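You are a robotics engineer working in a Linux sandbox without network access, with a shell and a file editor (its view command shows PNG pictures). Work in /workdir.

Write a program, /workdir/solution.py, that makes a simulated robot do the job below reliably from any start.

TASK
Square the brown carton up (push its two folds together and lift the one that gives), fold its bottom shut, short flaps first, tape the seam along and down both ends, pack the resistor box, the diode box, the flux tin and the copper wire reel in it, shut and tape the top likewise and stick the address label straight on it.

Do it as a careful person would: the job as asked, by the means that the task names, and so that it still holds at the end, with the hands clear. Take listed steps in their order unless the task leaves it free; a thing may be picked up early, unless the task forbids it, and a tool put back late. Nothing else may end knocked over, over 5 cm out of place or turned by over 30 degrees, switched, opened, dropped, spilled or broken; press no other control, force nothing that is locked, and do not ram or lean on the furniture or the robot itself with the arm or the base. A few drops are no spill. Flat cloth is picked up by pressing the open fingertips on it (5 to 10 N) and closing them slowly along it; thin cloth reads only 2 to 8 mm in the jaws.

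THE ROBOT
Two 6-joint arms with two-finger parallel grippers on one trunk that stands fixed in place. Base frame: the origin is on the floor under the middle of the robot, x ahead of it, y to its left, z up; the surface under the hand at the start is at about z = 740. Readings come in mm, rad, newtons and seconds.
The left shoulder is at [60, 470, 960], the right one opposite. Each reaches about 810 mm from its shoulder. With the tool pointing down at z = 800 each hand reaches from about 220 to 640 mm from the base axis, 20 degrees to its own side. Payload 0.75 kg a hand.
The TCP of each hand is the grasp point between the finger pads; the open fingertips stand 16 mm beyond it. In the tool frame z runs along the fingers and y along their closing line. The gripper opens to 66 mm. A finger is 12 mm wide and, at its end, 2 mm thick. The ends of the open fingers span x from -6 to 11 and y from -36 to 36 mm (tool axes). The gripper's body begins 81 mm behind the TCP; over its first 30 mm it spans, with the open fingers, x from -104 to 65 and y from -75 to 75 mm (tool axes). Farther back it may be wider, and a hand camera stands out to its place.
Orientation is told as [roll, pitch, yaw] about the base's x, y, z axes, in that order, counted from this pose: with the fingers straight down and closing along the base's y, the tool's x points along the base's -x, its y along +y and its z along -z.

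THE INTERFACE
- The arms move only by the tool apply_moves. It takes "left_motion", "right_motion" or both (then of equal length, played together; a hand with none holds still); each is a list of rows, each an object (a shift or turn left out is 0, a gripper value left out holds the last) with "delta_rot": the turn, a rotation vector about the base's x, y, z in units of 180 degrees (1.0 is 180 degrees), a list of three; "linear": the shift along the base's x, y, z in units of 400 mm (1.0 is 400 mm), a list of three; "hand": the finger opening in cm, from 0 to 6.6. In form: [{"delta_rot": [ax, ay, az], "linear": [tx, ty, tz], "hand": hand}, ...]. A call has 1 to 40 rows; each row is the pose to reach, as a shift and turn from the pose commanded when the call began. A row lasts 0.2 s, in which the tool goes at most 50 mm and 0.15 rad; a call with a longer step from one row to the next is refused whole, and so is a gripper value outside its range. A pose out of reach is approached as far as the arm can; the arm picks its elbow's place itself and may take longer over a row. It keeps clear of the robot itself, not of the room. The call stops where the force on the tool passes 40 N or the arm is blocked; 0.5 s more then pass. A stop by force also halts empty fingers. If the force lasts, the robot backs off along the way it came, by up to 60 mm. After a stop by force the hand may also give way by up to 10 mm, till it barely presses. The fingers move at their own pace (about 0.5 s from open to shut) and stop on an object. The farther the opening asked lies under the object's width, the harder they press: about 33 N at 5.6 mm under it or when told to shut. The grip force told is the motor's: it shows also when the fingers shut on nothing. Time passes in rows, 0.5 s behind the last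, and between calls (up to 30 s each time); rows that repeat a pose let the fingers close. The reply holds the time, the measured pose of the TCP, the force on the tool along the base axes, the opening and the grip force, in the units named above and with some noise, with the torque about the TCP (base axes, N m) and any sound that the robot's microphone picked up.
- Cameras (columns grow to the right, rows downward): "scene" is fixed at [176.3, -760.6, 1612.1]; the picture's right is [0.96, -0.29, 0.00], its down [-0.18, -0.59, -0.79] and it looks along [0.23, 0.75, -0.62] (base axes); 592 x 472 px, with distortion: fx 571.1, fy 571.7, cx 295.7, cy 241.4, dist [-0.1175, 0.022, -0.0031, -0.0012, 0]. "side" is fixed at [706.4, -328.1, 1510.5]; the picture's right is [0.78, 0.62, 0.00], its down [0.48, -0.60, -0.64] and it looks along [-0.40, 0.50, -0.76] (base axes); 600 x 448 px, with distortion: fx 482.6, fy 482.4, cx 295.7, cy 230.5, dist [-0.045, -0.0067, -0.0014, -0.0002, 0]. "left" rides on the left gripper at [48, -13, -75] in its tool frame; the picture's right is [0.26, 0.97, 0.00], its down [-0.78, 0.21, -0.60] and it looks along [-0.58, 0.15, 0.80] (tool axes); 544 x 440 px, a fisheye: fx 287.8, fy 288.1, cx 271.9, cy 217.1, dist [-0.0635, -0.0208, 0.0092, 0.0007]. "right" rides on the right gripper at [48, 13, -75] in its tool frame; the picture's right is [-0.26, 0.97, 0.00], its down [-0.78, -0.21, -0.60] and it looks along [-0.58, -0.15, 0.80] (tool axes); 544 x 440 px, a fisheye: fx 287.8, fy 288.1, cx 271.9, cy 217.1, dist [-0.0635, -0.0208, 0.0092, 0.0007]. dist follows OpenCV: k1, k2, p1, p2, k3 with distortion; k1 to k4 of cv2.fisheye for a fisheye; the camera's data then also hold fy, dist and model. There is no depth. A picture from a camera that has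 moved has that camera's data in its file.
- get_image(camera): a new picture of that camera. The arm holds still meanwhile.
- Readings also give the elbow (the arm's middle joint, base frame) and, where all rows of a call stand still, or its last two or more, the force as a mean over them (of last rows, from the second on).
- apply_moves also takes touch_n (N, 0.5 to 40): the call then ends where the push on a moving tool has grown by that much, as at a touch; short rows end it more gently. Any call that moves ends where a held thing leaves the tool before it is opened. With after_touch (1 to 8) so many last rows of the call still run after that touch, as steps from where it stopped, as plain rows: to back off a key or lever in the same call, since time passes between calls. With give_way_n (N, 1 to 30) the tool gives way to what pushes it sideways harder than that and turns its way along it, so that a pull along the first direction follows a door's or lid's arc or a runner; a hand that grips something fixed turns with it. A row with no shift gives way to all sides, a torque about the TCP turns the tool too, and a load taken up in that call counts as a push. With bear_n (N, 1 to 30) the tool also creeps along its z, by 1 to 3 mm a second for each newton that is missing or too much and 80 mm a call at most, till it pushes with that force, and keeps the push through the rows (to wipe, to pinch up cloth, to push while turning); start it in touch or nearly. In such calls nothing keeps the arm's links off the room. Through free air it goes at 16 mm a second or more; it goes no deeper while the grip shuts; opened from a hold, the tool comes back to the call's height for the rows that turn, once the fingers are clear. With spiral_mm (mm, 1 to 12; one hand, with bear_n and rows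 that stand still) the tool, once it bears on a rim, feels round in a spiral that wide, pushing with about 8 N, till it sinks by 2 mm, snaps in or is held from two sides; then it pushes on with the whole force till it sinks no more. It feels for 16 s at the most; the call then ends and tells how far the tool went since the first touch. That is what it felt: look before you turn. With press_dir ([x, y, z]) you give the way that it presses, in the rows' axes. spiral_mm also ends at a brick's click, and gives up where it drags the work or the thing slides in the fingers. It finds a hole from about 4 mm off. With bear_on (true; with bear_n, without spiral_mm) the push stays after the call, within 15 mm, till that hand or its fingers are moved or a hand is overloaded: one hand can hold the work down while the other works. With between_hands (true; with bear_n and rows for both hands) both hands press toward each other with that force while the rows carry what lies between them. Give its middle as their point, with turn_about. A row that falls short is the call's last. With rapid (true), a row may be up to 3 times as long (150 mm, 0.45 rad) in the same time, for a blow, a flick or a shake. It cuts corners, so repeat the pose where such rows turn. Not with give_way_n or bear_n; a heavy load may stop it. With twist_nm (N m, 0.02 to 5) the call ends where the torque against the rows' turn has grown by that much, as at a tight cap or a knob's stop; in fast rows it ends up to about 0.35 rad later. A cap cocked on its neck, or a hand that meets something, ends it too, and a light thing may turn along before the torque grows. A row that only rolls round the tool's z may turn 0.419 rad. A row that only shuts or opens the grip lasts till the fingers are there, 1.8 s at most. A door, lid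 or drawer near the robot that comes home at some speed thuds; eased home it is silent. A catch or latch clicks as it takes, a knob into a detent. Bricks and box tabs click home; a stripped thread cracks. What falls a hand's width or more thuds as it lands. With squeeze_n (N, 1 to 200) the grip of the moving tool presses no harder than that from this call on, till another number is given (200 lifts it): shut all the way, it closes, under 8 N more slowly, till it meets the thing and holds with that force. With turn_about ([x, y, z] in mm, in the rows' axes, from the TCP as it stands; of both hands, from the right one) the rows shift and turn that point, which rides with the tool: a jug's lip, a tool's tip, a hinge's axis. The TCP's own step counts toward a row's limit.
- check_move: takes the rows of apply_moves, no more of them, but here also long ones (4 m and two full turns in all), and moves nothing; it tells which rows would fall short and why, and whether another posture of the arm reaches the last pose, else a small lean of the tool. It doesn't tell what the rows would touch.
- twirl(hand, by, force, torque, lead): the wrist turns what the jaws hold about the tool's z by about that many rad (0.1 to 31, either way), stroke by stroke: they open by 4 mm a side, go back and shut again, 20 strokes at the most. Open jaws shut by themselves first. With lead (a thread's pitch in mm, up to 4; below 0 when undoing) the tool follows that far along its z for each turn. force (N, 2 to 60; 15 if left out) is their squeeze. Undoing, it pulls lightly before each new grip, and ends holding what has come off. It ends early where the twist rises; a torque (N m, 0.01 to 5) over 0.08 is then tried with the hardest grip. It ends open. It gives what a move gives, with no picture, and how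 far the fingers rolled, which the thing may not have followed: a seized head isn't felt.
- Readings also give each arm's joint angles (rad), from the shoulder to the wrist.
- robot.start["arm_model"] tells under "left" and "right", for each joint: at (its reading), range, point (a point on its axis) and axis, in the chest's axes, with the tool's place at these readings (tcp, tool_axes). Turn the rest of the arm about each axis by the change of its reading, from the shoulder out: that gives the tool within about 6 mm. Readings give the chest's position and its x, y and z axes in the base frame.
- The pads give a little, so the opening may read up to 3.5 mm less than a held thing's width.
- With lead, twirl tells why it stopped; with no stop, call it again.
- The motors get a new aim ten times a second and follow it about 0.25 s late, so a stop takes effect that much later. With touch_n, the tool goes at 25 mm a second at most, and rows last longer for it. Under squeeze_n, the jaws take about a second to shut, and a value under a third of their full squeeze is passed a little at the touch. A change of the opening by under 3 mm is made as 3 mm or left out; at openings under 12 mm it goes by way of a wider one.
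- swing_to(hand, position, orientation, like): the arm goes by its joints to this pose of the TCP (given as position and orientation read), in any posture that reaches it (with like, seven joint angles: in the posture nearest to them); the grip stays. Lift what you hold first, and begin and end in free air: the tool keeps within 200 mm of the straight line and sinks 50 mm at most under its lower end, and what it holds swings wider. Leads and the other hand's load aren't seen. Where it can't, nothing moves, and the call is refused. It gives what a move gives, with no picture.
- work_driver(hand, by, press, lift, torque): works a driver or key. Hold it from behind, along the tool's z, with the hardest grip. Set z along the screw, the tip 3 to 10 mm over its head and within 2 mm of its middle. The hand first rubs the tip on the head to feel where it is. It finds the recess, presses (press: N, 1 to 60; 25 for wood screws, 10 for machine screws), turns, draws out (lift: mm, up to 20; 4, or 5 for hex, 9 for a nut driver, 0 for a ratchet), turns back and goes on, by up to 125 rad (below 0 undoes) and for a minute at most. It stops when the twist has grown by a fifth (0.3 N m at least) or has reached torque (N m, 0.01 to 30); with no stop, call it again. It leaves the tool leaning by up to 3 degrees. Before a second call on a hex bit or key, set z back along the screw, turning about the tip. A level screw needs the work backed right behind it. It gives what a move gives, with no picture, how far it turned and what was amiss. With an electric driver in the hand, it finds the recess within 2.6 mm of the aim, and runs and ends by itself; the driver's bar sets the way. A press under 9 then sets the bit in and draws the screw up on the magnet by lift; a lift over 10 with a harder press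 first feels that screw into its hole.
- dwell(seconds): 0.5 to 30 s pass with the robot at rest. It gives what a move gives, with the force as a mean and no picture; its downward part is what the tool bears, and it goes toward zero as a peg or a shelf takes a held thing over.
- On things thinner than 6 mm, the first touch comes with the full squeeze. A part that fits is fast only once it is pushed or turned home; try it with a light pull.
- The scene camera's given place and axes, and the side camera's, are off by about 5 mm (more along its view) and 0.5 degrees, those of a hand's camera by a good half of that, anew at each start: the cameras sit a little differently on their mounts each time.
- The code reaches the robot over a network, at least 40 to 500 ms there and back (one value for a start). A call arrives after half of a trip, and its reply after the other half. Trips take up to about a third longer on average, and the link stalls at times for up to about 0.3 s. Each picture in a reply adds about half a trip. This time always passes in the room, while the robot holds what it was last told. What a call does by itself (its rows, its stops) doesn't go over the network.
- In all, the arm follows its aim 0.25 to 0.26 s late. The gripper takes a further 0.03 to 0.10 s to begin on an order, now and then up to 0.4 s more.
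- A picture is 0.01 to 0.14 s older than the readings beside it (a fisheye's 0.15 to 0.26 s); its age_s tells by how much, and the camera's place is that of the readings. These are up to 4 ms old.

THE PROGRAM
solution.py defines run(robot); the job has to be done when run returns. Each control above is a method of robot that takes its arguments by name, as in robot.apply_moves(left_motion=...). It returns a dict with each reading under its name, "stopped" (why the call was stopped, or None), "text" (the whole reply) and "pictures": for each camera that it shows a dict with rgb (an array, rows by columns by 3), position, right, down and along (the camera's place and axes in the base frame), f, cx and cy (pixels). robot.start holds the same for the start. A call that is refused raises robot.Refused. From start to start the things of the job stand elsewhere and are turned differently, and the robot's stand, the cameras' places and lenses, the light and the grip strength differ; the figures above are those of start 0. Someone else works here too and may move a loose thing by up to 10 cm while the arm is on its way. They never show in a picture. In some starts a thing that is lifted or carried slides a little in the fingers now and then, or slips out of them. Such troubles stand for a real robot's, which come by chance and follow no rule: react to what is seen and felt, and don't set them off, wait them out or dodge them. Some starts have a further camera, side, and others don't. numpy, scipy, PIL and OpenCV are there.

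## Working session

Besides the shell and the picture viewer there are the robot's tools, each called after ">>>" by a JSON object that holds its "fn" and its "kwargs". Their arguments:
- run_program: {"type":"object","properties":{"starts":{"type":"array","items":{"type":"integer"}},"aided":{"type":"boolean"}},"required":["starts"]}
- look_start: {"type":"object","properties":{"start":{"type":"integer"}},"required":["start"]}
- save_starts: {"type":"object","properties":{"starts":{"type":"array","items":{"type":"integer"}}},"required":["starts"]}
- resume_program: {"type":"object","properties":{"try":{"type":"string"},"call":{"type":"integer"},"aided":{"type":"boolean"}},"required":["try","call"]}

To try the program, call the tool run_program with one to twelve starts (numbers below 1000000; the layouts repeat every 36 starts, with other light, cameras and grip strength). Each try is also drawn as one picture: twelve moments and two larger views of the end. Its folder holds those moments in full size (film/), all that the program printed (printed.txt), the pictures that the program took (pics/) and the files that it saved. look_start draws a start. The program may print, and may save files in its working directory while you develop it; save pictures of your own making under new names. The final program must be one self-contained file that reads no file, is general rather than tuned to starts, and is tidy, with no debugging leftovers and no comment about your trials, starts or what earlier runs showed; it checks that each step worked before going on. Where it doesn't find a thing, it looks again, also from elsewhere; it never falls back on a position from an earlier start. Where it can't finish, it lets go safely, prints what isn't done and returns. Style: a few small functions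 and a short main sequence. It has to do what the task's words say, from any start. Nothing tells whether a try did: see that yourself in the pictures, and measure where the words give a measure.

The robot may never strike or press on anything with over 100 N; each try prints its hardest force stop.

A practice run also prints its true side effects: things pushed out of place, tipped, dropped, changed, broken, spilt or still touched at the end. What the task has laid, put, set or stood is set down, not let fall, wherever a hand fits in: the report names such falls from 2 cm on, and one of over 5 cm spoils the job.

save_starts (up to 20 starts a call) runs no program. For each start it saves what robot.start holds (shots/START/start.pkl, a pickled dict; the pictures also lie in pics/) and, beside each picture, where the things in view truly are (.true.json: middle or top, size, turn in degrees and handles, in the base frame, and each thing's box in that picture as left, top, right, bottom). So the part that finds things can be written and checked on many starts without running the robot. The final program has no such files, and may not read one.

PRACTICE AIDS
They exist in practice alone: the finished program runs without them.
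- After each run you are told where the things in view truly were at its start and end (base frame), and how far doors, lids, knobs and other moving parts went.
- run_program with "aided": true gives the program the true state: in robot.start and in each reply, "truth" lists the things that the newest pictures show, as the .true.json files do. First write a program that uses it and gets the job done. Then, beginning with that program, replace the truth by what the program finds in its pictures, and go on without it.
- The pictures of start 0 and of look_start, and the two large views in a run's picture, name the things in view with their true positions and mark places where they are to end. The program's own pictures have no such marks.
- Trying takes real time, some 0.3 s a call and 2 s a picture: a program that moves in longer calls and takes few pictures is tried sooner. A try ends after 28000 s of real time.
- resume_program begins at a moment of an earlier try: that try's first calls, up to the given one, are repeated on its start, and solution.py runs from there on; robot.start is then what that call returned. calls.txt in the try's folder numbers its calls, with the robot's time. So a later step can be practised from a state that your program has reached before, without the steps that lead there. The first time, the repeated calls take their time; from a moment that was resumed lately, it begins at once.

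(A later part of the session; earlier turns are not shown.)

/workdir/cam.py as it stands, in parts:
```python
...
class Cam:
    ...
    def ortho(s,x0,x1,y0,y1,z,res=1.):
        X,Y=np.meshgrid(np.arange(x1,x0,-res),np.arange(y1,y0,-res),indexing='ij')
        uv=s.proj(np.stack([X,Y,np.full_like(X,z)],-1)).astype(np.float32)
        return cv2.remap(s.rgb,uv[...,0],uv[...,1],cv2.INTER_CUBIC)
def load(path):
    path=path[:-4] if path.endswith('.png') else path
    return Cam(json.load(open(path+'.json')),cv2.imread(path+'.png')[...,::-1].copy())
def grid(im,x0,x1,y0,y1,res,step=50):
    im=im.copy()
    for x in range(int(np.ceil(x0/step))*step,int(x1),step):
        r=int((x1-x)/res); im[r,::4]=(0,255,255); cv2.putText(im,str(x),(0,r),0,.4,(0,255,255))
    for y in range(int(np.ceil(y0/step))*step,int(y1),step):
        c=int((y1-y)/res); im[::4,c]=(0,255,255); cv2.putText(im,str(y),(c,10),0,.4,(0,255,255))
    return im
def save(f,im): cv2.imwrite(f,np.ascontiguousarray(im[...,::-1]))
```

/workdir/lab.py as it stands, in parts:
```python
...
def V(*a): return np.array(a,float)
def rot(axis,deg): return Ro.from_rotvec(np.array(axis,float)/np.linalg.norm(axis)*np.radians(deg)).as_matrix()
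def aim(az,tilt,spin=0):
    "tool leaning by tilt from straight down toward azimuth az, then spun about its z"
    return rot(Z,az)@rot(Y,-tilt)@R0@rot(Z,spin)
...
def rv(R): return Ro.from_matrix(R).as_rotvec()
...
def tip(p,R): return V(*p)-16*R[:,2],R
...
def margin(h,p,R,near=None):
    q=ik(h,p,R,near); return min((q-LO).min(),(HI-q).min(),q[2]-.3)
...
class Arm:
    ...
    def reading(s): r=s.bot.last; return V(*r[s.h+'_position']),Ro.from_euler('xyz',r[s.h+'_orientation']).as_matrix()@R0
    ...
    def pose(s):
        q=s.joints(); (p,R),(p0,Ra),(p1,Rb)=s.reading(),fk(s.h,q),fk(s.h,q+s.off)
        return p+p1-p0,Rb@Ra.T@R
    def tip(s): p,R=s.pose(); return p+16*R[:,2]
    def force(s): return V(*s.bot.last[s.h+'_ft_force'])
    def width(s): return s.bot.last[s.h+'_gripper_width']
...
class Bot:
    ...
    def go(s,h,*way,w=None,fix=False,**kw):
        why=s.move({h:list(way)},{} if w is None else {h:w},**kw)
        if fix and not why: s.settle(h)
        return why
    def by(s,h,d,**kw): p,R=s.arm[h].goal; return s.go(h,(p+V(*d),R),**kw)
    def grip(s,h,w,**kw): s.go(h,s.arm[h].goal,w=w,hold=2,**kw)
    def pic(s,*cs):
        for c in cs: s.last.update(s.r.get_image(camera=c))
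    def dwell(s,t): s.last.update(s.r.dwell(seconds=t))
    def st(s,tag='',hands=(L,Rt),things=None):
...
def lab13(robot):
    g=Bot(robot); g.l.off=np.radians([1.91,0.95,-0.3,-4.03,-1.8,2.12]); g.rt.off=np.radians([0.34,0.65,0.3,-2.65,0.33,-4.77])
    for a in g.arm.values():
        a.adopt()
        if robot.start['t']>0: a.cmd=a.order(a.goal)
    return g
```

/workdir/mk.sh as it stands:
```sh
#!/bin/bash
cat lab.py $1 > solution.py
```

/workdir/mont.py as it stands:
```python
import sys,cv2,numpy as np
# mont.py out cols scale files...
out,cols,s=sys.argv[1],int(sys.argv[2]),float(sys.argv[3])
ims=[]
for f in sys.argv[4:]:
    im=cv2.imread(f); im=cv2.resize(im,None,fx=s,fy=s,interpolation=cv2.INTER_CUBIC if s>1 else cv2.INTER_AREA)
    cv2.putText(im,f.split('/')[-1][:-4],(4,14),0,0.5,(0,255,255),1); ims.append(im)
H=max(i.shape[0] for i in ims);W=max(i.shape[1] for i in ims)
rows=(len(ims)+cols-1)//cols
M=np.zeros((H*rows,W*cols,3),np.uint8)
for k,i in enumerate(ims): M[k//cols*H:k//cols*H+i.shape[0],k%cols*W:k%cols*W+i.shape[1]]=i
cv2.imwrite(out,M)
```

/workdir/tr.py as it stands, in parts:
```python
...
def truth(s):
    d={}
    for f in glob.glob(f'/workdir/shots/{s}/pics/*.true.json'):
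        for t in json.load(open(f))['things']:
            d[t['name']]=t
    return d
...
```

```bash
cd /workdir; python3 -c "
from tr import *
import json
T=truth(13)
for k,t in T.items():
    if 'banana' in k: continue
    print(json.dumps({a:b for a,b in t.items() if a not in ('box',)})[:420])
"; ls v; cat tr.py
```

```text
{"name": "resistor box", "centre": [296.0, 14.0, 755.0], "size": [84.0, 50.0, 30.0], "yaw": 74.0, "tilt": 0, "foot_top_z": [740.0, 770.0]}
{"name": "brown carton inside", "top": [395.0, 345.0, 818.0], "size": [208.0, 138.0], "yaw": -90.0}
{"name": "diode box", "centre": [450.0, 29.0, 754.0], "size": [66.0, 44.0, 28.0], "yaw": 63.0, "tilt": 0, "foot_top_z": [740.0, 768.0]}
{"name": "flux tin", "centre": [406.0, -80.0, 753.0], "size": [51.0, 51.0, 26.0], "yaw": -90.0, "tilt": 0, "foot_top_z": [740.0, 766.0]}
{"name": "copper wire reel", "centre": [320.0, -96.0, 756.0], "size": [52.0, 52.0, 32.0], "yaw": -90.0, "tilt": 0, "foot_top_z": [740.0, 772.0]}
{"name": "address label", "centre": [545.0, -25.0, 815.0], "size": [76.0, 114.0, 0.0], "yaw": -90.0, "tilt": 0, "foot_top_z": [814.0, 816.0]}
{"name": "brown carton left bottom flap", "centre": [355.0, 380.0, 748.0], "handles": [[325.0, 356.0, 749.0]], "moves": "turns", "axis": [0.0, -1.0, 0.03], "pivot": [393.0, 380.0, 748.0], "now": 0.0, "shut_open": [90.0, 0.0]}
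{"name": "brown carton front bottom flap", "centre": [351.0, 345.0, 742.0], "handles": [[321.0, 381.0, 742.0]], "moves": "turns", "axis": [0.0, 1.0, 0.0], "pivot": [389.0, 345.0, 742.0], "now": 0.0, "shut_open": [90.0, 0.0]}
{"name": "brown carton left wall", "centre": [440.0, 380.0, 748.0], "moves": "turns", "axis": [-1.0, 0.0, 0.0], "pivot": [440.0, 305.0, 749.0], "now": 2.0, "shut_open": [90.0, 0.0]}
{"name": "brown carton back bottom flap", "centre": [351.0, 195.0, 751.0], "handles": [[321.0, 160.0, 751.0]], "moves": "turns", "axis": [0.0, -1.0, 0.0], "pivot": [389.0, 195.0, 751.0], "now": 0.0, "shut_open": [90.0, 0.0]}
{"name": "brown carton right bottom flap", "centre": [355.0, 160.0, 744.0], "handles": [[325.0, 184.0, 744.0]], "moves": "turns", "axis": [0.0, 1.0, -0.03], "pivot": [393.0, 160.0, 744.0], "now": -0.0, "shut_open": [90.0, 0.0]}
{"name": "red tape gun", "centre": [443.0, 550.0, 769.0], "size": [307.0, 125.0, 58.0], "yaw": 0.0, "tilt": 0, "foot_top_z": [740.0, 798.0], "handles": [[350.0, 533.0, 769.0]]}
{"name": "brown carton left top flap", "centre": [525.0, 380.0, 748.0], "handles": [[555.0, 380.0, 748.0]], "moves": "turns", "axis": [0.0, 1.0, -0.03], "pivot": [487.0, 380.0, 748.0], "now": 0.0, "shut_open": [90.0, 0.0]}
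{"name": "brown carton front top flap", "centre": [529.0, 345.0, 742.0], "handles": [[558.0, 345.0, 742.0]], "moves": "turns", "axis": [0.0, -1.0, 0.0], "pivot": [491.0, 345.0, 742.0], "now": 0.0, "shut_open": [90.0, 0.0]}
{"name": "brown carton back wall", "centre": [440.0, 195.0, 751.0], "moves": "turns", "axis": [-1.0, 0.0, 0.0], "pivot": [440.0, 85.0, 749.0], "now": 178.0, "shut_open": [90.0, 0.0]}
a.png
b.png
c.png
import json,glob,pickle,numpy as np
def truth(s):
    d={}
    for f in glob.glob(f'/workdir/shots/{s}/pics/*.true.json'):
        for t in json.load(open(f))['things']:
            d[t['name']]=t
    return d
def start(s): return pickle.load(open(f'/workdir/shots/{s}/start.pkl','rb'))
```

```bash
cd /workdir; python3 - <<'E'
import json,glob
for f in sorted(glob.glob('shots/13/pics/*.true.json')):
    d=json.load(open(f)); print(f,[k for k in d],len(d['things']))
    print({k:v for k,v in d.items() if k!='things'})
E
cat runs/011_start13/calls.txt | head -5; ls pics | head; ls runs/003_start13/pics | head -40
```

```text
shots/13/pics/000_left.true.json ['time_s', 'things'] 16
{'time_s': 0.0}
shots/13/pics/000_right.true.json ['time_s', 'things'] 16
{'time_s': 0.0}
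shots/13/pics/000_scene.true.json ['time_s', 'things'] 16
{'time_s': 0.0}
shots/13/pics/000_side.true.json ['time_s', 'things'] 16
{'time_s': 0.0}
1 0.1 s get_image
2 3.1 s apply_moves
3 4.2 s apply_moves
4 5.5 s apply_moves
5 6.8 s apply_moves
000_left.json
000_left.png
000_right.json
000_right.png
000_scene.json
000_scene.png
000_side.json
000_side.png
002_left.json
002_left.png
004_left.json
004_left.png
007_left.json
007_left.png
009_left.json
009_left.png
011_left.json
011_left.png
014_left.json
014_left.png
016_left.json
016_left.png
```

View /workdir/runs/011_start13/pics/030_side.png

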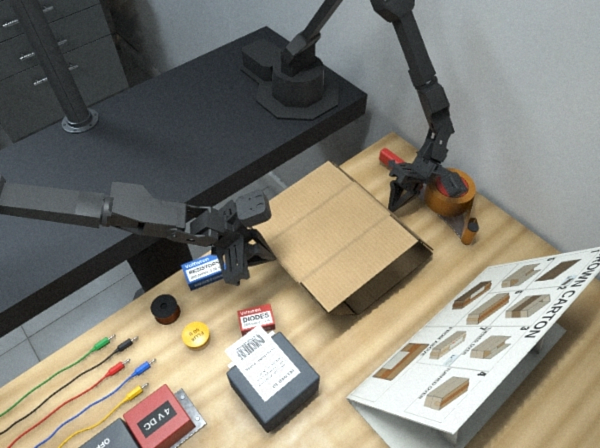

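```bash
cd /workdir; cat >> lab.py <<'E'
CAMP={L:V(48,-13,-75),Rt:V(48,13,-75)}
CAMR={L:np.array([[0.26,0.97,0],[-0.78,0.21,-0.60],[-0.58,0.15,0.80]]).T,Rt:np.array([[-0.26,0.97,0],[-0.78,-0.21,-0.60],[-0.58,-0.15,0.80]]).T}
MOUNT={L:V(-2.1,-.2,-4.9),Rt:V(-.4,-.8,.5)}
def snap(g,h,name):
    "picture of a hand camera with the corrected pose"
    import cv2
    g.pic(h); d=dict(g.last['pictures'][h]); rgb=d.pop('rgb'); a=g.arm[h]; (p,R),(p1,R1)=a.reading(),a.pose(); T=R1@R.T
    d['position']=p1+T@(V(*d['position'])-p)+R1@MOUNT[h]
    for k in ('right','down','along'): d[k]=T@V(*d[k])
    cv2.imwrite(name+'.png',rgb[...,::-1]); json.dump({k:(np.array(v).tolist() if k!='truth' else 0) for k,v in d.items()},open(name+'.json','w'))
E
cat > e4.py <<'E'
def run(robot):
    g=lab13(robot)
    for i,(p,R) in enumerate([((500,545,900),aim(0,20)),((560,530,850),aim(0,30)),((560,530,850),aim(0,30,-40)),((560,470,830),aim(50,40)),((530,440,800),aim(45,60)),((400,540,900),aim(0,15)),((560,590,850),aim(-40,40))]):
        print(margin(L,*tip(p,R)))
        g.go(L,tip(p,R),w=66,fix=True,hold=2); g.st(str(i),(L,),'gun'); snap(g,L,'g%d'%i)
E
./mk.sh e4.py; grep -n "mount\|def pose" -A3 calib.py | head -50
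```

```text
18:def pose(v,y):
19-    p0,Ra=fk(v['h'],v['q']); p1,Rb=fk(v['h'],v['q']+y[:6]); c=v['cam']
20-    return p1+Rb@(Ra.T@(c.p-p0)+y[6:9]), Rb@Ro.from_rotvec(y[9:12]).as_matrix()@Ra.T@c.R
21-SD=np.tile(np.r_[np.radians([1.2,1.2,1.2,3,2,4]),[2.5]*3,[.004]*3],2)
```

>>> {"fn": "run_program", "kwargs": {"starts": [13], "aided": true}}

```text
start 13: the program ran to its end; ended at 34 s after 29 calls; force stops 1, the hardest at 40 N; side effects: none; picture: runs/012_start13/film.png
truly, at the start (base frame, mm): resistor box middle [296.0, 14.0, 755.0], turned 74.0 degrees; brown carton inside top [395.0, 345.0, 818.0], turned -90.0 degrees; diode box middle [450.0, 29.0, 754.0], turned 63.0 degrees; flux tin middle [406.0, -80.0, 753.0], turned -90.0 degrees; copper wire reel middle [320.0, -96.0, 756.0], turned -90.0 degrees; address label middle [545.0, -25.0, 815.0], turned -90.0 degrees; brown carton left bottom flap middle [355.0, 380.0, 748.0], turned to 0.0 degrees (shut 90.0, open 0.0); brown carton front bottom flap middle [351.0, 345.0, 742.0], turned to 0.0 degrees (shut 90.0, open 0.0); brown carton left wall middle [440.0, 380.0, 748.0], turned to 2.0 degrees (shut 90.0, open 0.0); brown carton back bottom flap middle [351.0, 195.0, 751.0], turned to 0.0 degrees (shut 90.0, open 0.0); brown carton right bottom flap middle [355.0, 160.0, 744.0], turned to -0.0 degrees (shut 90.0, open 0.0); red tape gun middle [443.0, 550.0, 769.0], turned 0.0 degrees; brown carton left top flap middle [525.0, 380.0, 748.0], turned to 0.0 degrees (shut 90.0, open 0.0); black banana plug middle [329.0, -191.0, 746.0], turned 90.0 degrees; brown carton front top flap middle [529.0, 345.0, 742.0], turned to 0.0 degrees (shut 90.0, open 0.0); brown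 carton back wall middle [440.0, 195.0, 751.0], turned to 178.0 degrees (shut 90.0, open 0.0)
truly, at the end (base frame, mm): brown carton middle [440.0, 345.0, 742.0], turned -90.0 degrees; resistor box middle [296.0, 14.0, 755.0], turned 74.0 degrees; brown carton inside top [395.0, 345.0, 818.0], turned -90.0 degrees; diode box middle [450.0, 29.0, 754.0], turned 63.0 degrees; flux tin middle [406.0, -80.0, 753.0], turned -90.0 degrees; copper wire reel middle [320.0, -96.0, 756.0], turned -90.0 degrees; address label middle [545.0, -25.0, 815.0], turned -90.0 degrees; red tape gun middle [443.0, 550.0, 769.0], turned 0.0 degrees; brown carton left wall middle [440.0, 380.0, 748.0], turned to 2.0 degrees (shut 90.0, open 0.0); brown carton left top flap middle [525.0, 380.0, 748.0], turned to 0.0 degrees (shut 90.0, open 0.0); brown carton left bottom flap middle [355.0, 380.0, 748.0], turned to 0.0 degrees (shut 90.0, open 0.0); brown carton front top flap middle [529.0, 345.0, 742.0], turned to 0.0 degrees (shut 90.0, open 0.0); brown carton front bottom flap middle [351.0, 345.0, 742.0], turned to 0.0 degrees (shut 90.0, open 0.0); brown carton back bottom flap middle [351.0, 195.0, 751.0], turned to 0.0 degrees (shut 90.0, open 0.0); black banana plug middle [329.0, -191.0, 746.0], turned 90.0 degrees; brown carton right wall middle [440.0, 160.0, 744.0], turned to 2.0 degrees (shut 90.0, open 0.0)
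truly, parts that move: brown carton left bottom flap turns from 90 (shut) to 0 (open) degrees: 0 at the start, 0 to 0 on the way, 0 at the end; brown carton front bottom flap turns from 90 (shut) to 0 (open) degrees: 0 at the start, 0 to 0 on the way, 0 at the end; brown carton left wall turns from 90 (shut) to 0 (open) degrees: 2 at the start, 2 to 2 on the way, 2 at the end; brown carton back bottom flap turns from 90 (shut) to 0 (open) degrees: 0 at the start, 0 to 0 on the way, 0 at the end; brown carton right bottom flap turns from 90 (shut) to 0 (open) degrees: -0 at the start, -0 to -0 on the way, -0 at the end; brown carton left top flap turns from 90 (shut) to 0 (open) degrees: 0 at the start, 0 to 0 on the way, 0 at the end; brown carton front top flap turns from 90 (shut) to 0 (open) degrees: 0 at the start, 0 to 0 on the way, 0 at the end; brown carton back wall turns from 90 (shut) to 0 (open) degrees: 178 at the start, 178 to 178 on the way, 178 at the end
1.051348032711151
0 t4 |l 501,545,901 e-1,0,0 F-5,-2,0 w66 | lw2@440,380,748 rw2@440,160,744 [pe gun 443,550,769 y0.0 t0]
0.8694311415857306
1 t10 |l 562,531,852 e-2,-1,-2 F0,-2,-3 w66 | [carton 440,345,742 y-90.0 t0] lw2@440,380,748 [pe gun 443,550,769 y0.0 t0]
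0.8694311415857306
2 t17 |l 560,531,850 e0,-1,0 F6,2,-2 w66 | [carton 440,345,742 y-90.0 t0] lw2@440,380,748 [pe gun 443,550,769 y0.0 t0]
0.7127571426889271
3 t21 |l 560,471,829 e0,-1,1 F-3,0,1 w66 | [carton 440,345,742 y-90.0 t0] lw2@440,380,748 [pe gun 443,550,769 y0.0 t0]
0.5281991797843868
4 t27 |l 531,440,800 e-1,0,1 F-4,1,3 w66 | [carton 440,345,742 y-90.0 t0] lw2@440,380,748 [pe gun 443,550,769 y0.0 t0]
0.9120095008071618
5 t32 |l 399,540,899 e1,0,1 F0,-1,3 w66 | lw2@440,380,748 rw2@440,160,744 [pe gun 443,550,769 y0.0 t0]
0.6982796968122343
STOP stopped in row 6 (left hand): the force on the tool passed its limit at 40 N (the readings are from after the stop); the commanded pose is now the measured one
6 t33 |l 469,557,877 e0,0,0 F4,1,-1 w66 | [carton 440,345,742 y-90.0 t0] lw2@440,380,748 [pe gun 443,550,769 y0.0 t0]
```

```bash
cd /workdir; python3 mont.py v/a.png 2 1.4 runs/012_start13/g{0,1,3,4}.png
```

```text
(no output)
```

View /workdir/v/a.png

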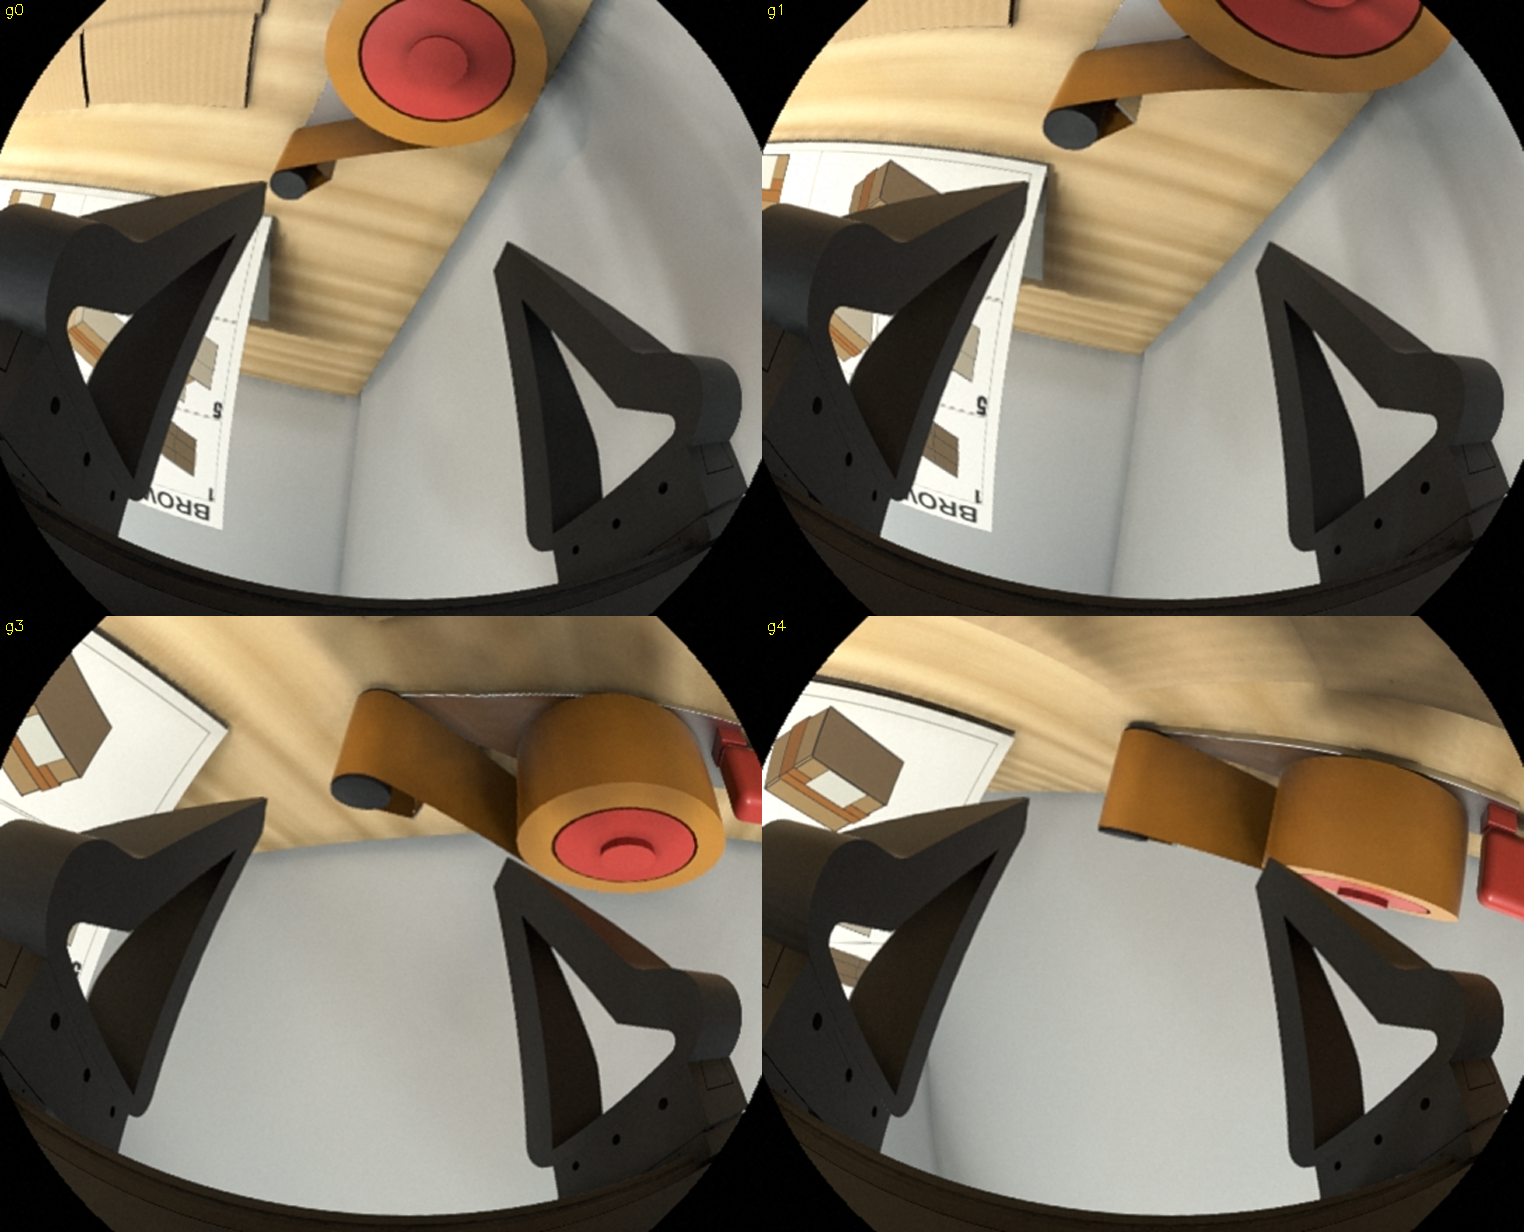

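```bash
cd /workdir; python3 - <<'E'
from cam import *
ims=[]
for n,z in (('g1',794),('g2',794),('g5',785),('g0',742)):
    c=load('runs/012_start13/'+n); b=(500,620,460,560) if n in('g1','g2') else (280,620,460,640)
    res=.2 if n in('g1','g2') else 340/600
    im=grid(c.ortho(*b,z,res),*b,res,20); ims.append(im[:600])
save('v/a.png',np.hstack([np.pad(i,((0,600-len(i)),(0,4),(0,0))) for i in ims]))
E
```

```text
Traceback (most recent call last):
  File "<stdin>", line 6, in <module>
  File "/workdir/cam.py", line 44, in grid
    r=int((x1-x)/res); im[r,::4]=(0,255,255); cv2.putText(im,str(x),(0,r),0,.4,(0,255,255))
                       ~~^^^^^^^
IndexError: index 600 is out of bounds for axis 0 with size 600
```

View /workdir/v/a.png

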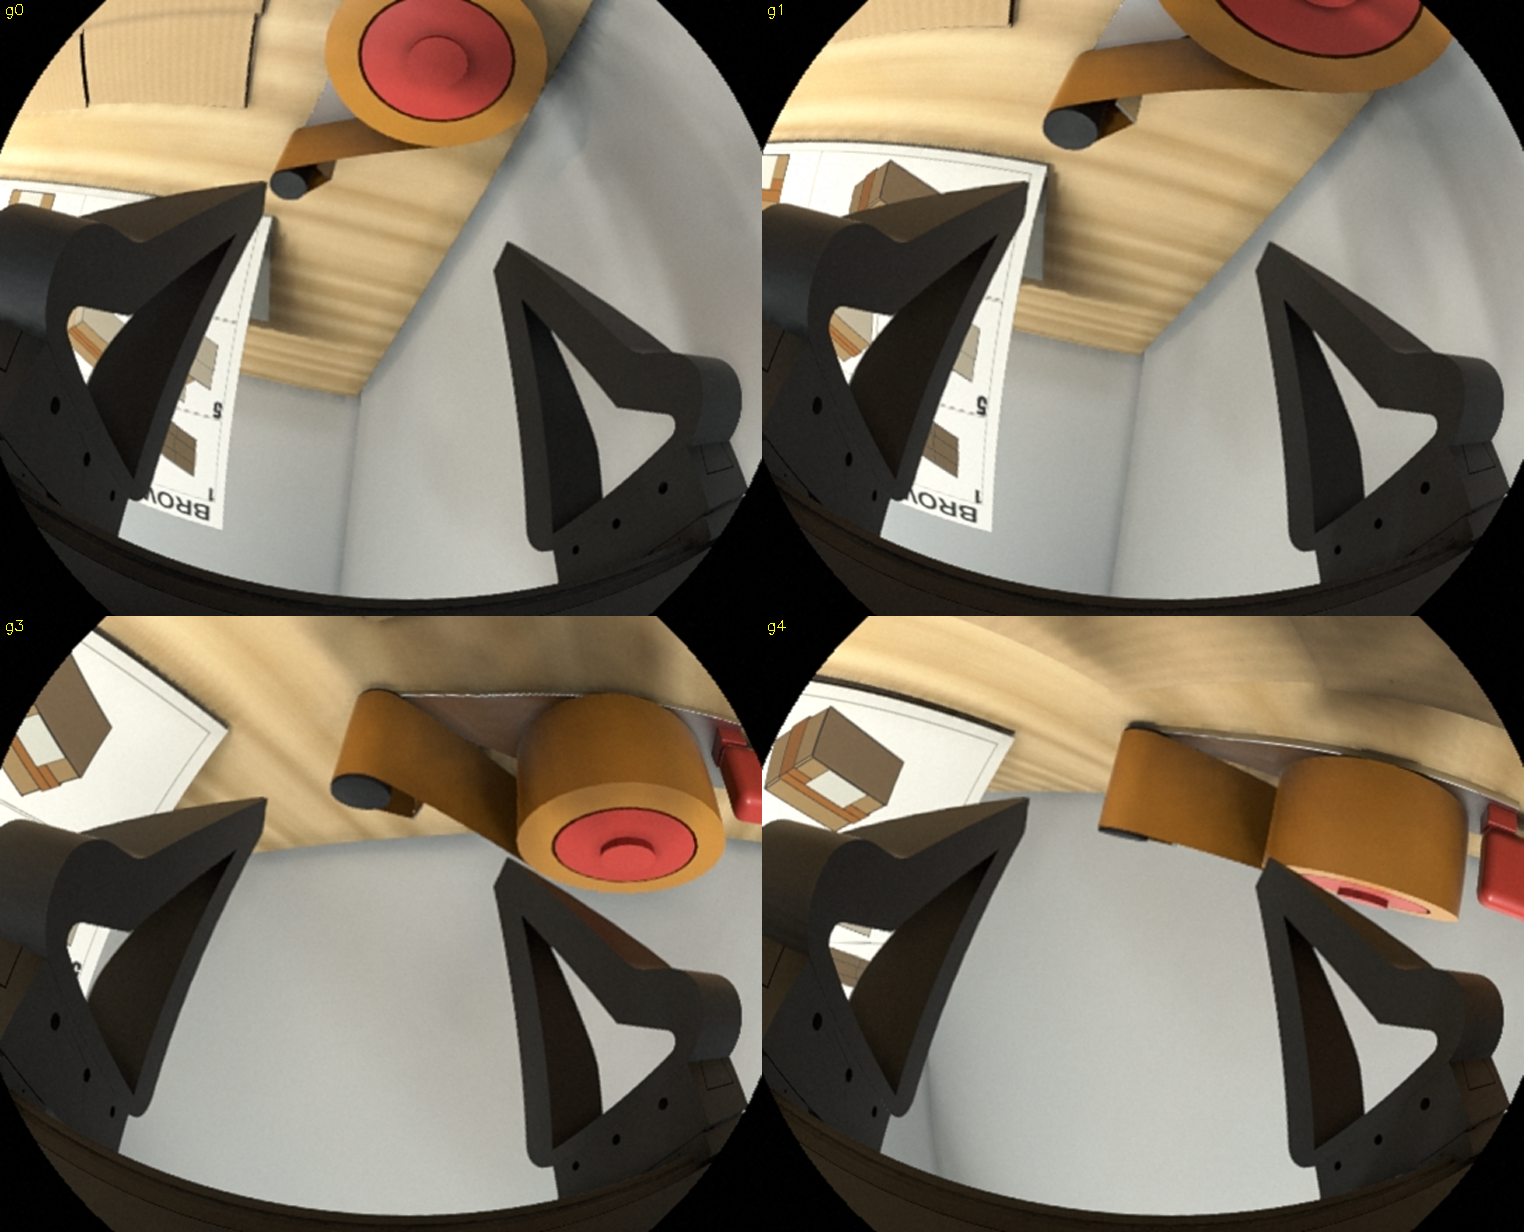

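```bash
cd /workdir; sed -i 's/r=int((x1-x)\/res);/r=min(len(im)-1,int((x1-x)\/res));/; s/c=int((y1-y)\/res);/c=min(im.shape[1]-1,int((y1-y)\/res));/' cam.py; rm v/a.png; python3 - <<'E'
from cam import *
ims=[]
for n,z in (('g1',794),('g2',794),('g5',785),('g0',742)):
    c=load('runs/012_start13/'+n); b=(520,620,470,550) if n in('g1','g2') else (280,620,460,640)
    res=.2 if n in('g1','g2') else 340/500
    im=grid(c.ortho(*b,z,res),*b,res,20); ims.append(im[:500])
save('v/a.png',np.hstack([np.pad(i,((0,500-len(i)),(0,4),(0,0))) for i in ims]))
E
```

```text
(no output)
```

View /workdir/v/a.png

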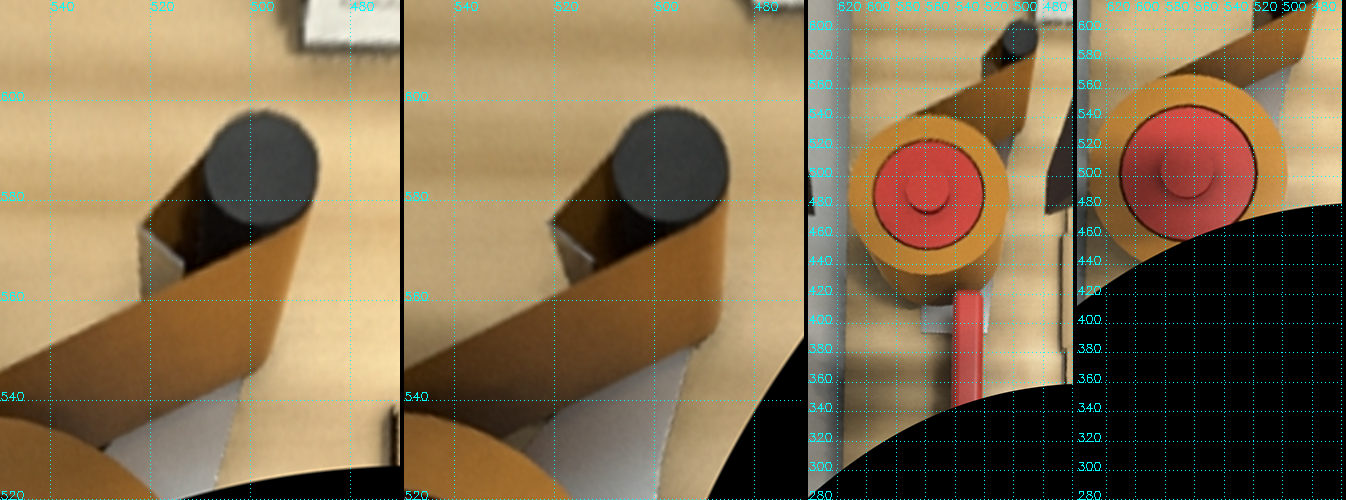

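```bash
cd /workdir
cat >> lab.py <<'E'
def gunst(g,tag=''):
    t=g.truth('tape gun'); p,R=g.l.pose()
    if t is None: print(tag,'no gun'); return
    print(tag,'t%.0f'%g.last['t'],'tcp',p.round(),'F',g.l.force().round(),'T',V(*g.last['left_wrist_torque']),'w%.1f f%.0f'%(g.l.width(),g.last['left_finger_force']),'gun c',((V(*t['centre'])-p)@R).round(),'h',((V(*t['handles'][0])-p)@R).round(),t['yaw'],t['tilt'])
E
cat > e5.py <<'E'
def run(robot):
    g=lab13(robot); g.pic('side'); R=aim(0,0)
    g.go(L,tip((395,531,860),R),w=45,fix=True); g.go(L,tip((395,531,790),R),fix=True); gunst(g,'over')
    g.go(L,tip((395,531,752),R),mm=10,fix=True); gunst(g,'down'); snap(g,L,'a')
    g.grip(L,0); gunst(g,'grip')
    g.by(L,(0,0,30),mm=8,hold=2); gunst(g,'lift'); g.pic('side')
    g.by(L,(0,-60,120),mm=15,hold=2); gunst(g,'lift'); g.pic('side'); snap(g,L,'b')
    H=aim(0,0)[:, [2,1,0]]*V(-1,1,1)
    H=np.array([[0,0,1],[0,-1,0],[1,0,0.]])
    print(margin(L,V(440,300,1050),H), rv(H@R.T))
E
./mk.sh e5.py
```

```text
(no output)
```

>>> {"fn": "run_program", "kwargs": {"starts": [13], "aided": true}}

```text
start 13: the program ran to its end; ended at 20 s after 18 calls; force stops 0; side effects: pc gun is still touched; picture: runs/013_start13/film.png
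truly, at the start (base frame, mm): resistor box middle [296.0, 14.0, 755.0], turned 74.0 degrees; brown carton inside top [395.0, 345.0, 818.0], turned -90.0 degrees; diode box middle [450.0, 29.0, 754.0], turned 63.0 degrees; flux tin middle [406.0, -80.0, 753.0], turned -90.0 degrees; copper wire reel middle [320.0, -96.0, 756.0], turned -90.0 degrees; address label middle [545.0, -25.0, 815.0], turned -90.0 degrees; brown carton left bottom flap middle [355.0, 380.0, 748.0], turned to 0.0 degrees (shut 90.0, open 0.0); brown carton front bottom flap middle [351.0, 345.0, 742.0], turned to 0.0 degrees (shut 90.0, open 0.0); brown carton left wall middle [440.0, 380.0, 748.0], turned to 2.0 degrees (shut 90.0, open 0.0); brown carton back bottom flap middle [351.0, 195.0, 751.0], turned to 0.0 degrees (shut 90.0, open 0.0); brown carton right bottom flap middle [355.0, 160.0, 744.0], turned to -0.0 degrees (shut 90.0, open 0.0); red tape gun middle [443.0, 550.0, 769.0], turned 0.0 degrees; brown carton left top flap middle [525.0, 380.0, 748.0], turned to 0.0 degrees (shut 90.0, open 0.0); black banana plug middle [329.0, -191.0, 746.0], turned 90.0 degrees; brown carton front top flap middle [529.0, 345.0, 742.0], turned to 0.0 degrees (shut 90.0, open 0.0); brown carton back wall middle [440.0, 195.0, 751.0], turned to 178.0 degrees (shut 90.0, open 0.0)
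truly, at the end (base frame, mm): brown carton middle [436.0, 337.0, 742.0], turned -90.0 degrees; resistor box middle [296.0, 14.0, 755.0], turned 74.0 degrees; brown carton inside top [391.0, 337.0, 818.0], turned -90.0 degrees; diode box middle [450.0, 29.0, 754.0], turned 63.0 degrees; flux tin middle [406.0, -80.0, 753.0], turned -90.0 degrees; copper wire reel middle [320.0, -96.0, 756.0], turned -90.0 degrees; address label middle [545.0, -25.0, 815.0], turned -90.0 degrees; red tape gun middle [433.0, 492.0, 876.0], turned 1.0 degrees; brown carton left bottom flap middle [351.0, 372.0, 748.0], turned to 0.0 degrees (shut 90.0, open 0.0); brown carton left wall middle [436.0, 373.0, 748.0], turned to 2.0 degrees (shut 90.0, open 0.0); brown carton front bottom flap middle [347.0, 337.0, 742.0], turned to 0.0 degrees (shut 90.0, open 0.0); brown carton left top flap middle [521.0, 373.0, 748.0], turned to 0.4 degrees (shut 90.0, open 0.0); brown carton front top flap middle [525.0, 338.0, 742.0], turned to -0.0 degrees (shut 90.0, open 0.0); brown carton back bottom flap middle [347.0, 187.0, 751.0], turned to 0.0 degrees (shut 90.0, open 0.0); brown carton back wall middle [436.0, 187.0, 751.0], turned to 178.0 degrees (shut 90.0, open 0.0); brown carton back top flap middle [525.0, 188.0, 751.0], turned to 0.0 degrees (shut 90.0, open 0.0)
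truly, parts that move: brown carton left bottom flap turns from 90 (shut) to 0 (open) degrees: 0 at the start, 0 to 0 on the way, 0 at the end; brown carton front bottom flap turns from 90 (shut) to 0 (open) degrees: 0 at the start, 0 to 0 on the way, 0 at the end; brown carton left wall turns from 90 (shut) to 0 (open) degrees: 2 at the start, 2 to 2 on the way, 2 at the end; brown carton back bottom flap turns from 90 (shut) to 0 (open) degrees: 0 at the start, 0 to 0 on the way, 0 at the end; brown carton right bottom flap turns from 90 (shut) to 0 (open) degrees: -0 at the start, -0 to -0 on the way, -0 at the end; brown carton left top flap turns from 90 (shut) to 0 (open) degrees: 0 at the start, 0 to 0.4 on the way, 0.4 at the end; brown carton front top flap turns from 90 (shut) to 0 (open) degrees: 0 at the start, 0 to 0 on the way, -0 at the end; brown carton back wall turns from 90 (shut) to 0 (open) degrees: 178 at the start, 178 to 178 on the way, 178 at the end
over t10 tcp [394. 531. 808.] F [ 5.  1. -3.] T [ 0.02 -0.08  0.01] w45.0 f0 gun c [-49.  19.  38.] h [44.  2. 39.] 0.0 0
down t13 tcp [394. 531. 767.] F [-4. -1.  0.] T [-0.01 -0.15  0.02] w45.0 f0 gun c [-49.  19.  -2.] h [44.  1. -2.] 0.0 0
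grip t15 tcp [394. 532. 767.] F [-5. -2.  1.] T [ 0.04 -0.1   0.  ] w21.8 f22 gun c [-48.  19.  -2.] h [44.  1. -1.] 0.0 0
lift t17 tcp [393. 532. 799.] F [-1.  0. -8.] T [-0.1   0.09  0.05] w21.8 f22 gun c [-49.  19.   7.] h [44.  1. -7.] 1.0 9
lift t20 tcp [396. 473. 917.] F [ 0. -0. -7.] T [-0.11  0.15  0.01] w21.8 f22 gun c [-38.  19.  42.] h [ 31.   1. -22.] 1.0 43
0.5069241781390703 [ 2.22  0.   -2.22]
```

```bash
cd /workdir; ls runs/013_start13/pics | grep side.png; python3 mont.py v/a.png 3 1 runs/013_start13/a.png runs/013_start13/b.png $(ls runs/013_start13/pics/*side.png | tail -1)
```

```text
000_side.png
001_side.png
017_side.png
020_side.png
```

View /workdir/v/a.png

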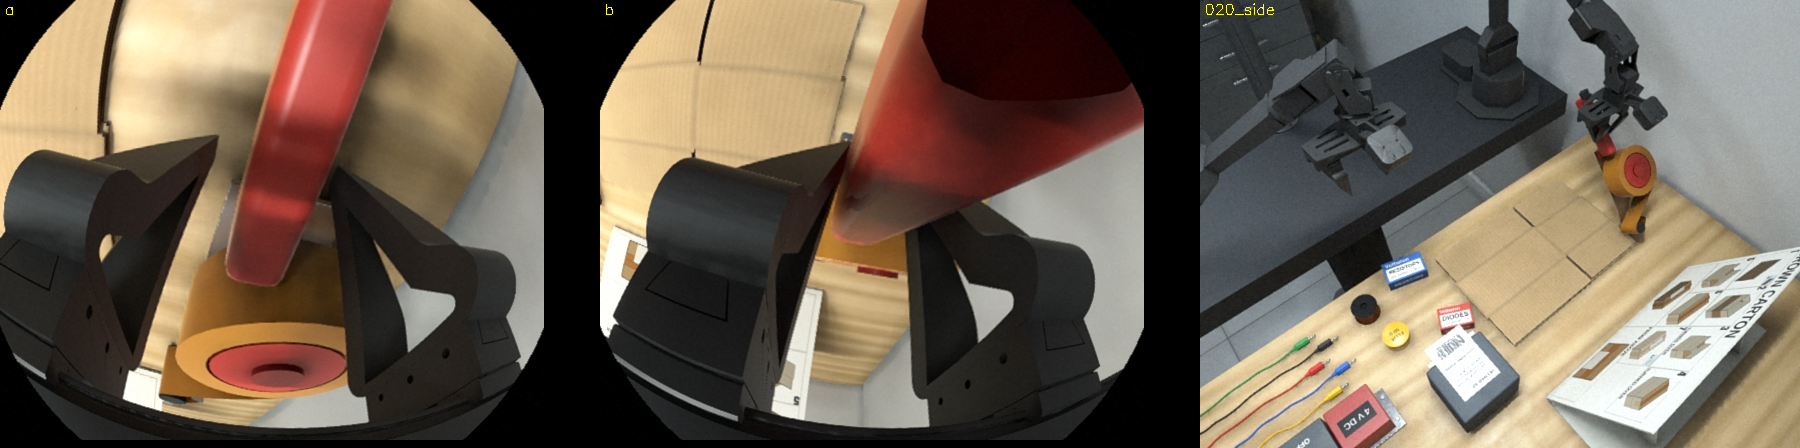

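```bash
cd /workdir; cat > e5.py <<'E'
def run(robot):
    g=lab13(robot); g.pic('side'); R=aim(0,0); x0=358
    g.go(L,tip((x0,532,860),R),w=45); g.go(L,tip((x0,532,790),R),fix=True); gunst(g,'over')
    g.go(L,tip((x0,532,752),R),mm=10,fix=True); gunst(g,'down')
    g.grip(L,0); gunst(g,'grip')
    g.l.push=V(0,0,3)
    c=V(596,532,740); d=V(x0,532,768)-c
    for a in (15,30,45,60,70):
        g.go(L,(c+rot(Y,a)@d,R),mm=15,hold=1); gunst(g,'arc%d'%a)
    g.l.push=V(0,0,5)
    g.by(L,(0,0,40),mm=10,hold=2); gunst(g,'lift'); g.dwell(3); gunst(g,'dwell'); g.pic('side'); snap(g,L,'b')
    p=g.l.goal[0]+V(-40,-100,60)
    for t in (0,-10,-20,-30,0,10,20,30,0):
        g.go(L,(p,aim(0,t)),mm=15,rad=.05,hold=2); gunst(g,'tilt%d'%t)
    for t in (20,40,60,0,-20,-40,-60,0):
        g.go(L,(p,aim(90,t,90)),mm=15,rad=.07,hold=2); gunst(g,'roll%d'%t)
    g.pic('side'); snap(g,L,'c')
E
./mk.sh e5.py; python3 -c "
from lab import *
print(aim(90,0,90).round(2), aim(0,0).round(2))"
```

```text
[[-1.  0.  0.]
 [ 0.  1.  0.]
 [ 0.  0. -1.]] [[-1.  0.  0.]
 [ 0.  1.  0.]
 [ 0.  0. -1.]]
```

>>> {"fn": "run_program", "kwargs": {"starts": [13], "aided": true}}

```text
start 13: the program ran to its end; ended at 70 s after 40 calls; force stops 0; side effects: pc gun is still touched; picture: runs/014_start13/film.png
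truly, at the start (base frame, mm): resistor box middle [296.0, 14.0, 755.0], turned 74.0 degrees; brown carton inside top [395.0, 345.0, 818.0], turned -90.0 degrees; diode box middle [450.0, 29.0, 754.0], turned 63.0 degrees; flux tin middle [406.0, -80.0, 753.0], turned -90.0 degrees; copper wire reel middle [320.0, -96.0, 756.0], turned -90.0 degrees; address label middle [545.0, -25.0, 815.0], turned -90.0 degrees; brown carton left bottom flap middle [355.0, 380.0, 748.0], turned to 0.0 degrees (shut 90.0, open 0.0); brown carton front bottom flap middle [351.0, 345.0, 742.0], turned to 0.0 degrees (shut 90.0, open 0.0); brown carton left wall middle [440.0, 380.0, 748.0], turned to 2.0 degrees (shut 90.0, open 0.0); brown carton back bottom flap middle [351.0, 195.0, 751.0], turned to 0.0 degrees (shut 90.0, open 0.0); brown carton right bottom flap middle [355.0, 160.0, 744.0], turned to -0.0 degrees (shut 90.0, open 0.0); red tape gun middle [443.0, 550.0, 769.0], turned 0.0 degrees; brown carton left top flap middle [525.0, 380.0, 748.0], turned to 0.0 degrees (shut 90.0, open 0.0); black banana plug middle [329.0, -191.0, 746.0], turned 90.0 degrees; brown carton front top flap middle [529.0, 345.0, 742.0], turned to 0.0 degrees (shut 90.0, open 0.0); brown carton back wall middle [440.0, 195.0, 751.0], turned to 178.0 degrees (shut 90.0, open 0.0)
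truly, at the end (base frame, mm): resistor box middle [296.0, 14.0, 755.0], turned 74.0 degrees; brown carton inside top [395.0, 345.0, 818.0], turned -90.0 degrees; diode box middle [450.0, 29.0, 754.0], turned 63.0 degrees; flux tin middle [406.0, -80.0, 753.0], turned -90.0 degrees; copper wire reel middle [320.0, -96.0, 756.0], turned -90.0 degrees; address label middle [545.0, -25.0, 815.0], turned -90.0 degrees; red tape gun middle [486.0, 450.0, 967.0], turned 178.0 degrees; brown carton left top flap middle [525.0, 380.0, 748.0], turned to 0.0 degrees (shut 90.0, open 0.0); brown carton left wall middle [440.0, 380.0, 748.0], turned to 2.0 degrees (shut 90.0, open 0.0); brown carton front top flap middle [529.0, 345.0, 742.0], turned to 0.0 degrees (shut 90.0, open 0.0); brown carton back bottom flap middle [351.0, 195.0, 751.0], turned to 0.0 degrees (shut 90.0, open 0.0); brown carton left bottom flap middle [355.0, 380.0, 748.0], turned to 0.0 degrees (shut 90.0, open 0.0); black banana plug middle [329.0, -191.0, 746.0], turned 90.0 degrees; brown carton right wall middle [440.0, 160.0, 744.0], turned to 2.0 degrees (shut 90.0, open 0.0); blue banana plug middle [391.0, -188.0, 746.0], turned 90.0 degrees; brown carton front bottom flap middle [351.0, 345.0, 742.0], turned to 0.0 degrees (shut 90.0, open 0.0)
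truly, parts that move: brown carton left bottom flap turns from 90 (shut) to 0 (open) degrees: 0 at the start, 0 to 0 on the way, 0 at the end; brown carton front bottom flap turns from 90 (shut) to 0 (open) degrees: 0 at the start, 0 to 0 on the way, 0 at the end; brown carton left wall turns from 90 (shut) to 0 (open) degrees: 2 at the start, 2 to 2 on the way, 2 at the end; brown carton back bottom flap turns from 90 (shut) to 0 (open) degrees: 0 at the start, 0 to 0 on the way, 0 at the end; brown carton right bottom flap turns from 90 (shut) to 0 (open) degrees: -0 at the start, -0 to -0 on the way, -0 at the end; brown carton left top flap turns from 90 (shut) to 0 (open) degrees: 0 at the start, 0 to 0 on the way, 0 at the end; brown carton front top flap turns from 90 (shut) to 0 (open) degrees: 0 at the start, 0 to 0 on the way, 0 at the end; brown carton back wall turns from 90 (shut) to 0 (open) degrees: 178 at the start, 178 to 178 on the way, 178 at the end
63 0.62 0.03 2.24 0.09]
tilt-20 t36 tcp [ 502.  432. 1070.] F [-9.  0. -9.] T [-0.07 -0.07 -0.04] w21.8 f22 gun c [-33.  20.  91.] h [5. 2. 6.] 6.0 82
UNREACH left [ 500.91  432.   1073.22] [0.07 0.69 0.52 0.04 2.32 0.09]
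UNREACH left [ 500.91  432.   1073.22] [0.07 0.77 0.38 0.05 2.42 0.1 ]
UNREACH left [ 500.91  432.   1073.22] [0.07 0.88 0.2  0.06 2.55 0.11]
UNREACH left [ 500.91  432.   1073.22] [0.07 0.89 0.2  0.07 2.58 0.12]
tilt-30 t37 tcp [ 501.  432. 1070.] F [-10.  -0.  -8.] T [-0.11 -0.01  0.04] w21.8 f22 gun c [-33.  20.  92.] h [5. 2. 7.] 7.0 83
UNREACH left [ 500.91  432.   1073.22] [0.07 0.87 0.2  0.06 2.54 0.11]
UNREACH left [ 500.91  432.   1073.22] [0.07 0.75 0.42 0.04 2.4  0.1 ]
UNREACH left [ 500.91  432.   1073.22] [0.07 0.68 0.55 0.04 2.3  0.09]
UNREACH left [ 500.91  432.   1073.22] [0.07 0.61 0.65 0.03 2.21 0.09]
tilt0 t40 tcp [ 501.  430. 1069.] F [ 8.  0. -2.] T [-0.14  0.37 -0.02] w21.8 f22 gun c [-17.  19.  96.] h [2. 2. 5.] 0.0 65
tilt10 t42 tcp [ 502.  429. 1069.] F [ 8. -1. -1.] T [-0.13  0.37 -0.03] w21.8 f21 gun c [-1. 20. 99.] h [1. 1. 6.] 0.0 65
tilt20 t44 tcp [ 503.  427. 1068.] F [ 7.  1. -1.] T [-0.13  0.38 -0.01] w21.8 f22 gun c [15. 20. 98.] h [1. 2. 6.] -1.0 66
tilt30 t46 tcp [ 504.  426. 1068.] F [ 6.  1. -2.] T [-0.11  0.35 -0.04] w21.8 f22 gun c [32. 20. 95.] h [0. 2. 7.] -2.0 67
tilt0 t49 tcp [ 502.  428. 1071.] F [-7.  1. -7.] T [-0.14 -0.14  0.  ] w21.8 f22 gun c [37. 19. 98.] h [ 5.  3. 10.] -176.0 97
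roll20 t51 tcp [ 502.  428. 1071.] F [-6.  2. -7.] T [-0.32 -0.15 -0.01] w21.8 f22 gun c [38. 22. 98.] h [ 6.  4. 10.] 111.0 96
roll40 t53 tcp [ 502.  427. 1073.] F [ 1.  1. -1.] T [-0.54 -0.12 -0.09] w21.8 f22 gun c [ 39.  21. 100.] h [ 5.  5. 13.] 102.0 94
roll60 t55 tcp [ 502.  427. 1071.] F [-2.  1. -4.] T [-0.6  -0.05 -0.11] w21.8 f22 gun c [ 40.  22. 103.] h [ 6.  6. 15.] 99.0 93
roll0 t59 tcp [ 502.  428. 1070.] F [ 8. -0. -1.] T [-0.07  0.12  0.01] w21.8 f22 gun c [37. 17. 97.] h [5. 2. 9.] -167.0 97
roll-20 t61 tcp [ 503.  429. 1071.] F [ 6.  0. -1.] T [ 0.2  -0.02  0.01] w21.8 f22 gun c [36. 15. 98.] h [5. 0. 9.] -108.0 96
roll-40 t63 tcp [ 500.  428. 1068.] F [ 1.  0. -3.] T [ 0.37 -0.07  0.09] w21.8 f22 gun c [36. 15. 98.] h [ 5. -3. 10.] -102.0 96
roll-60 t65 tcp [ 499.  428. 1067.] F [ 1.  0. -2.] T [ 0.53 -0.07  0.16] w21.8 f22 gun c [36. 15. 99.] h [ 5. -4. 12.] -99.0 94
roll0 t70 tcp [ 501.  430. 1071.] F [-6.  0. -7.] T [-0.15  0.   -0.03] w21.8 f22 gun c [38. 21. 98.] h [ 6.  2. 10.] 178.0 97
```

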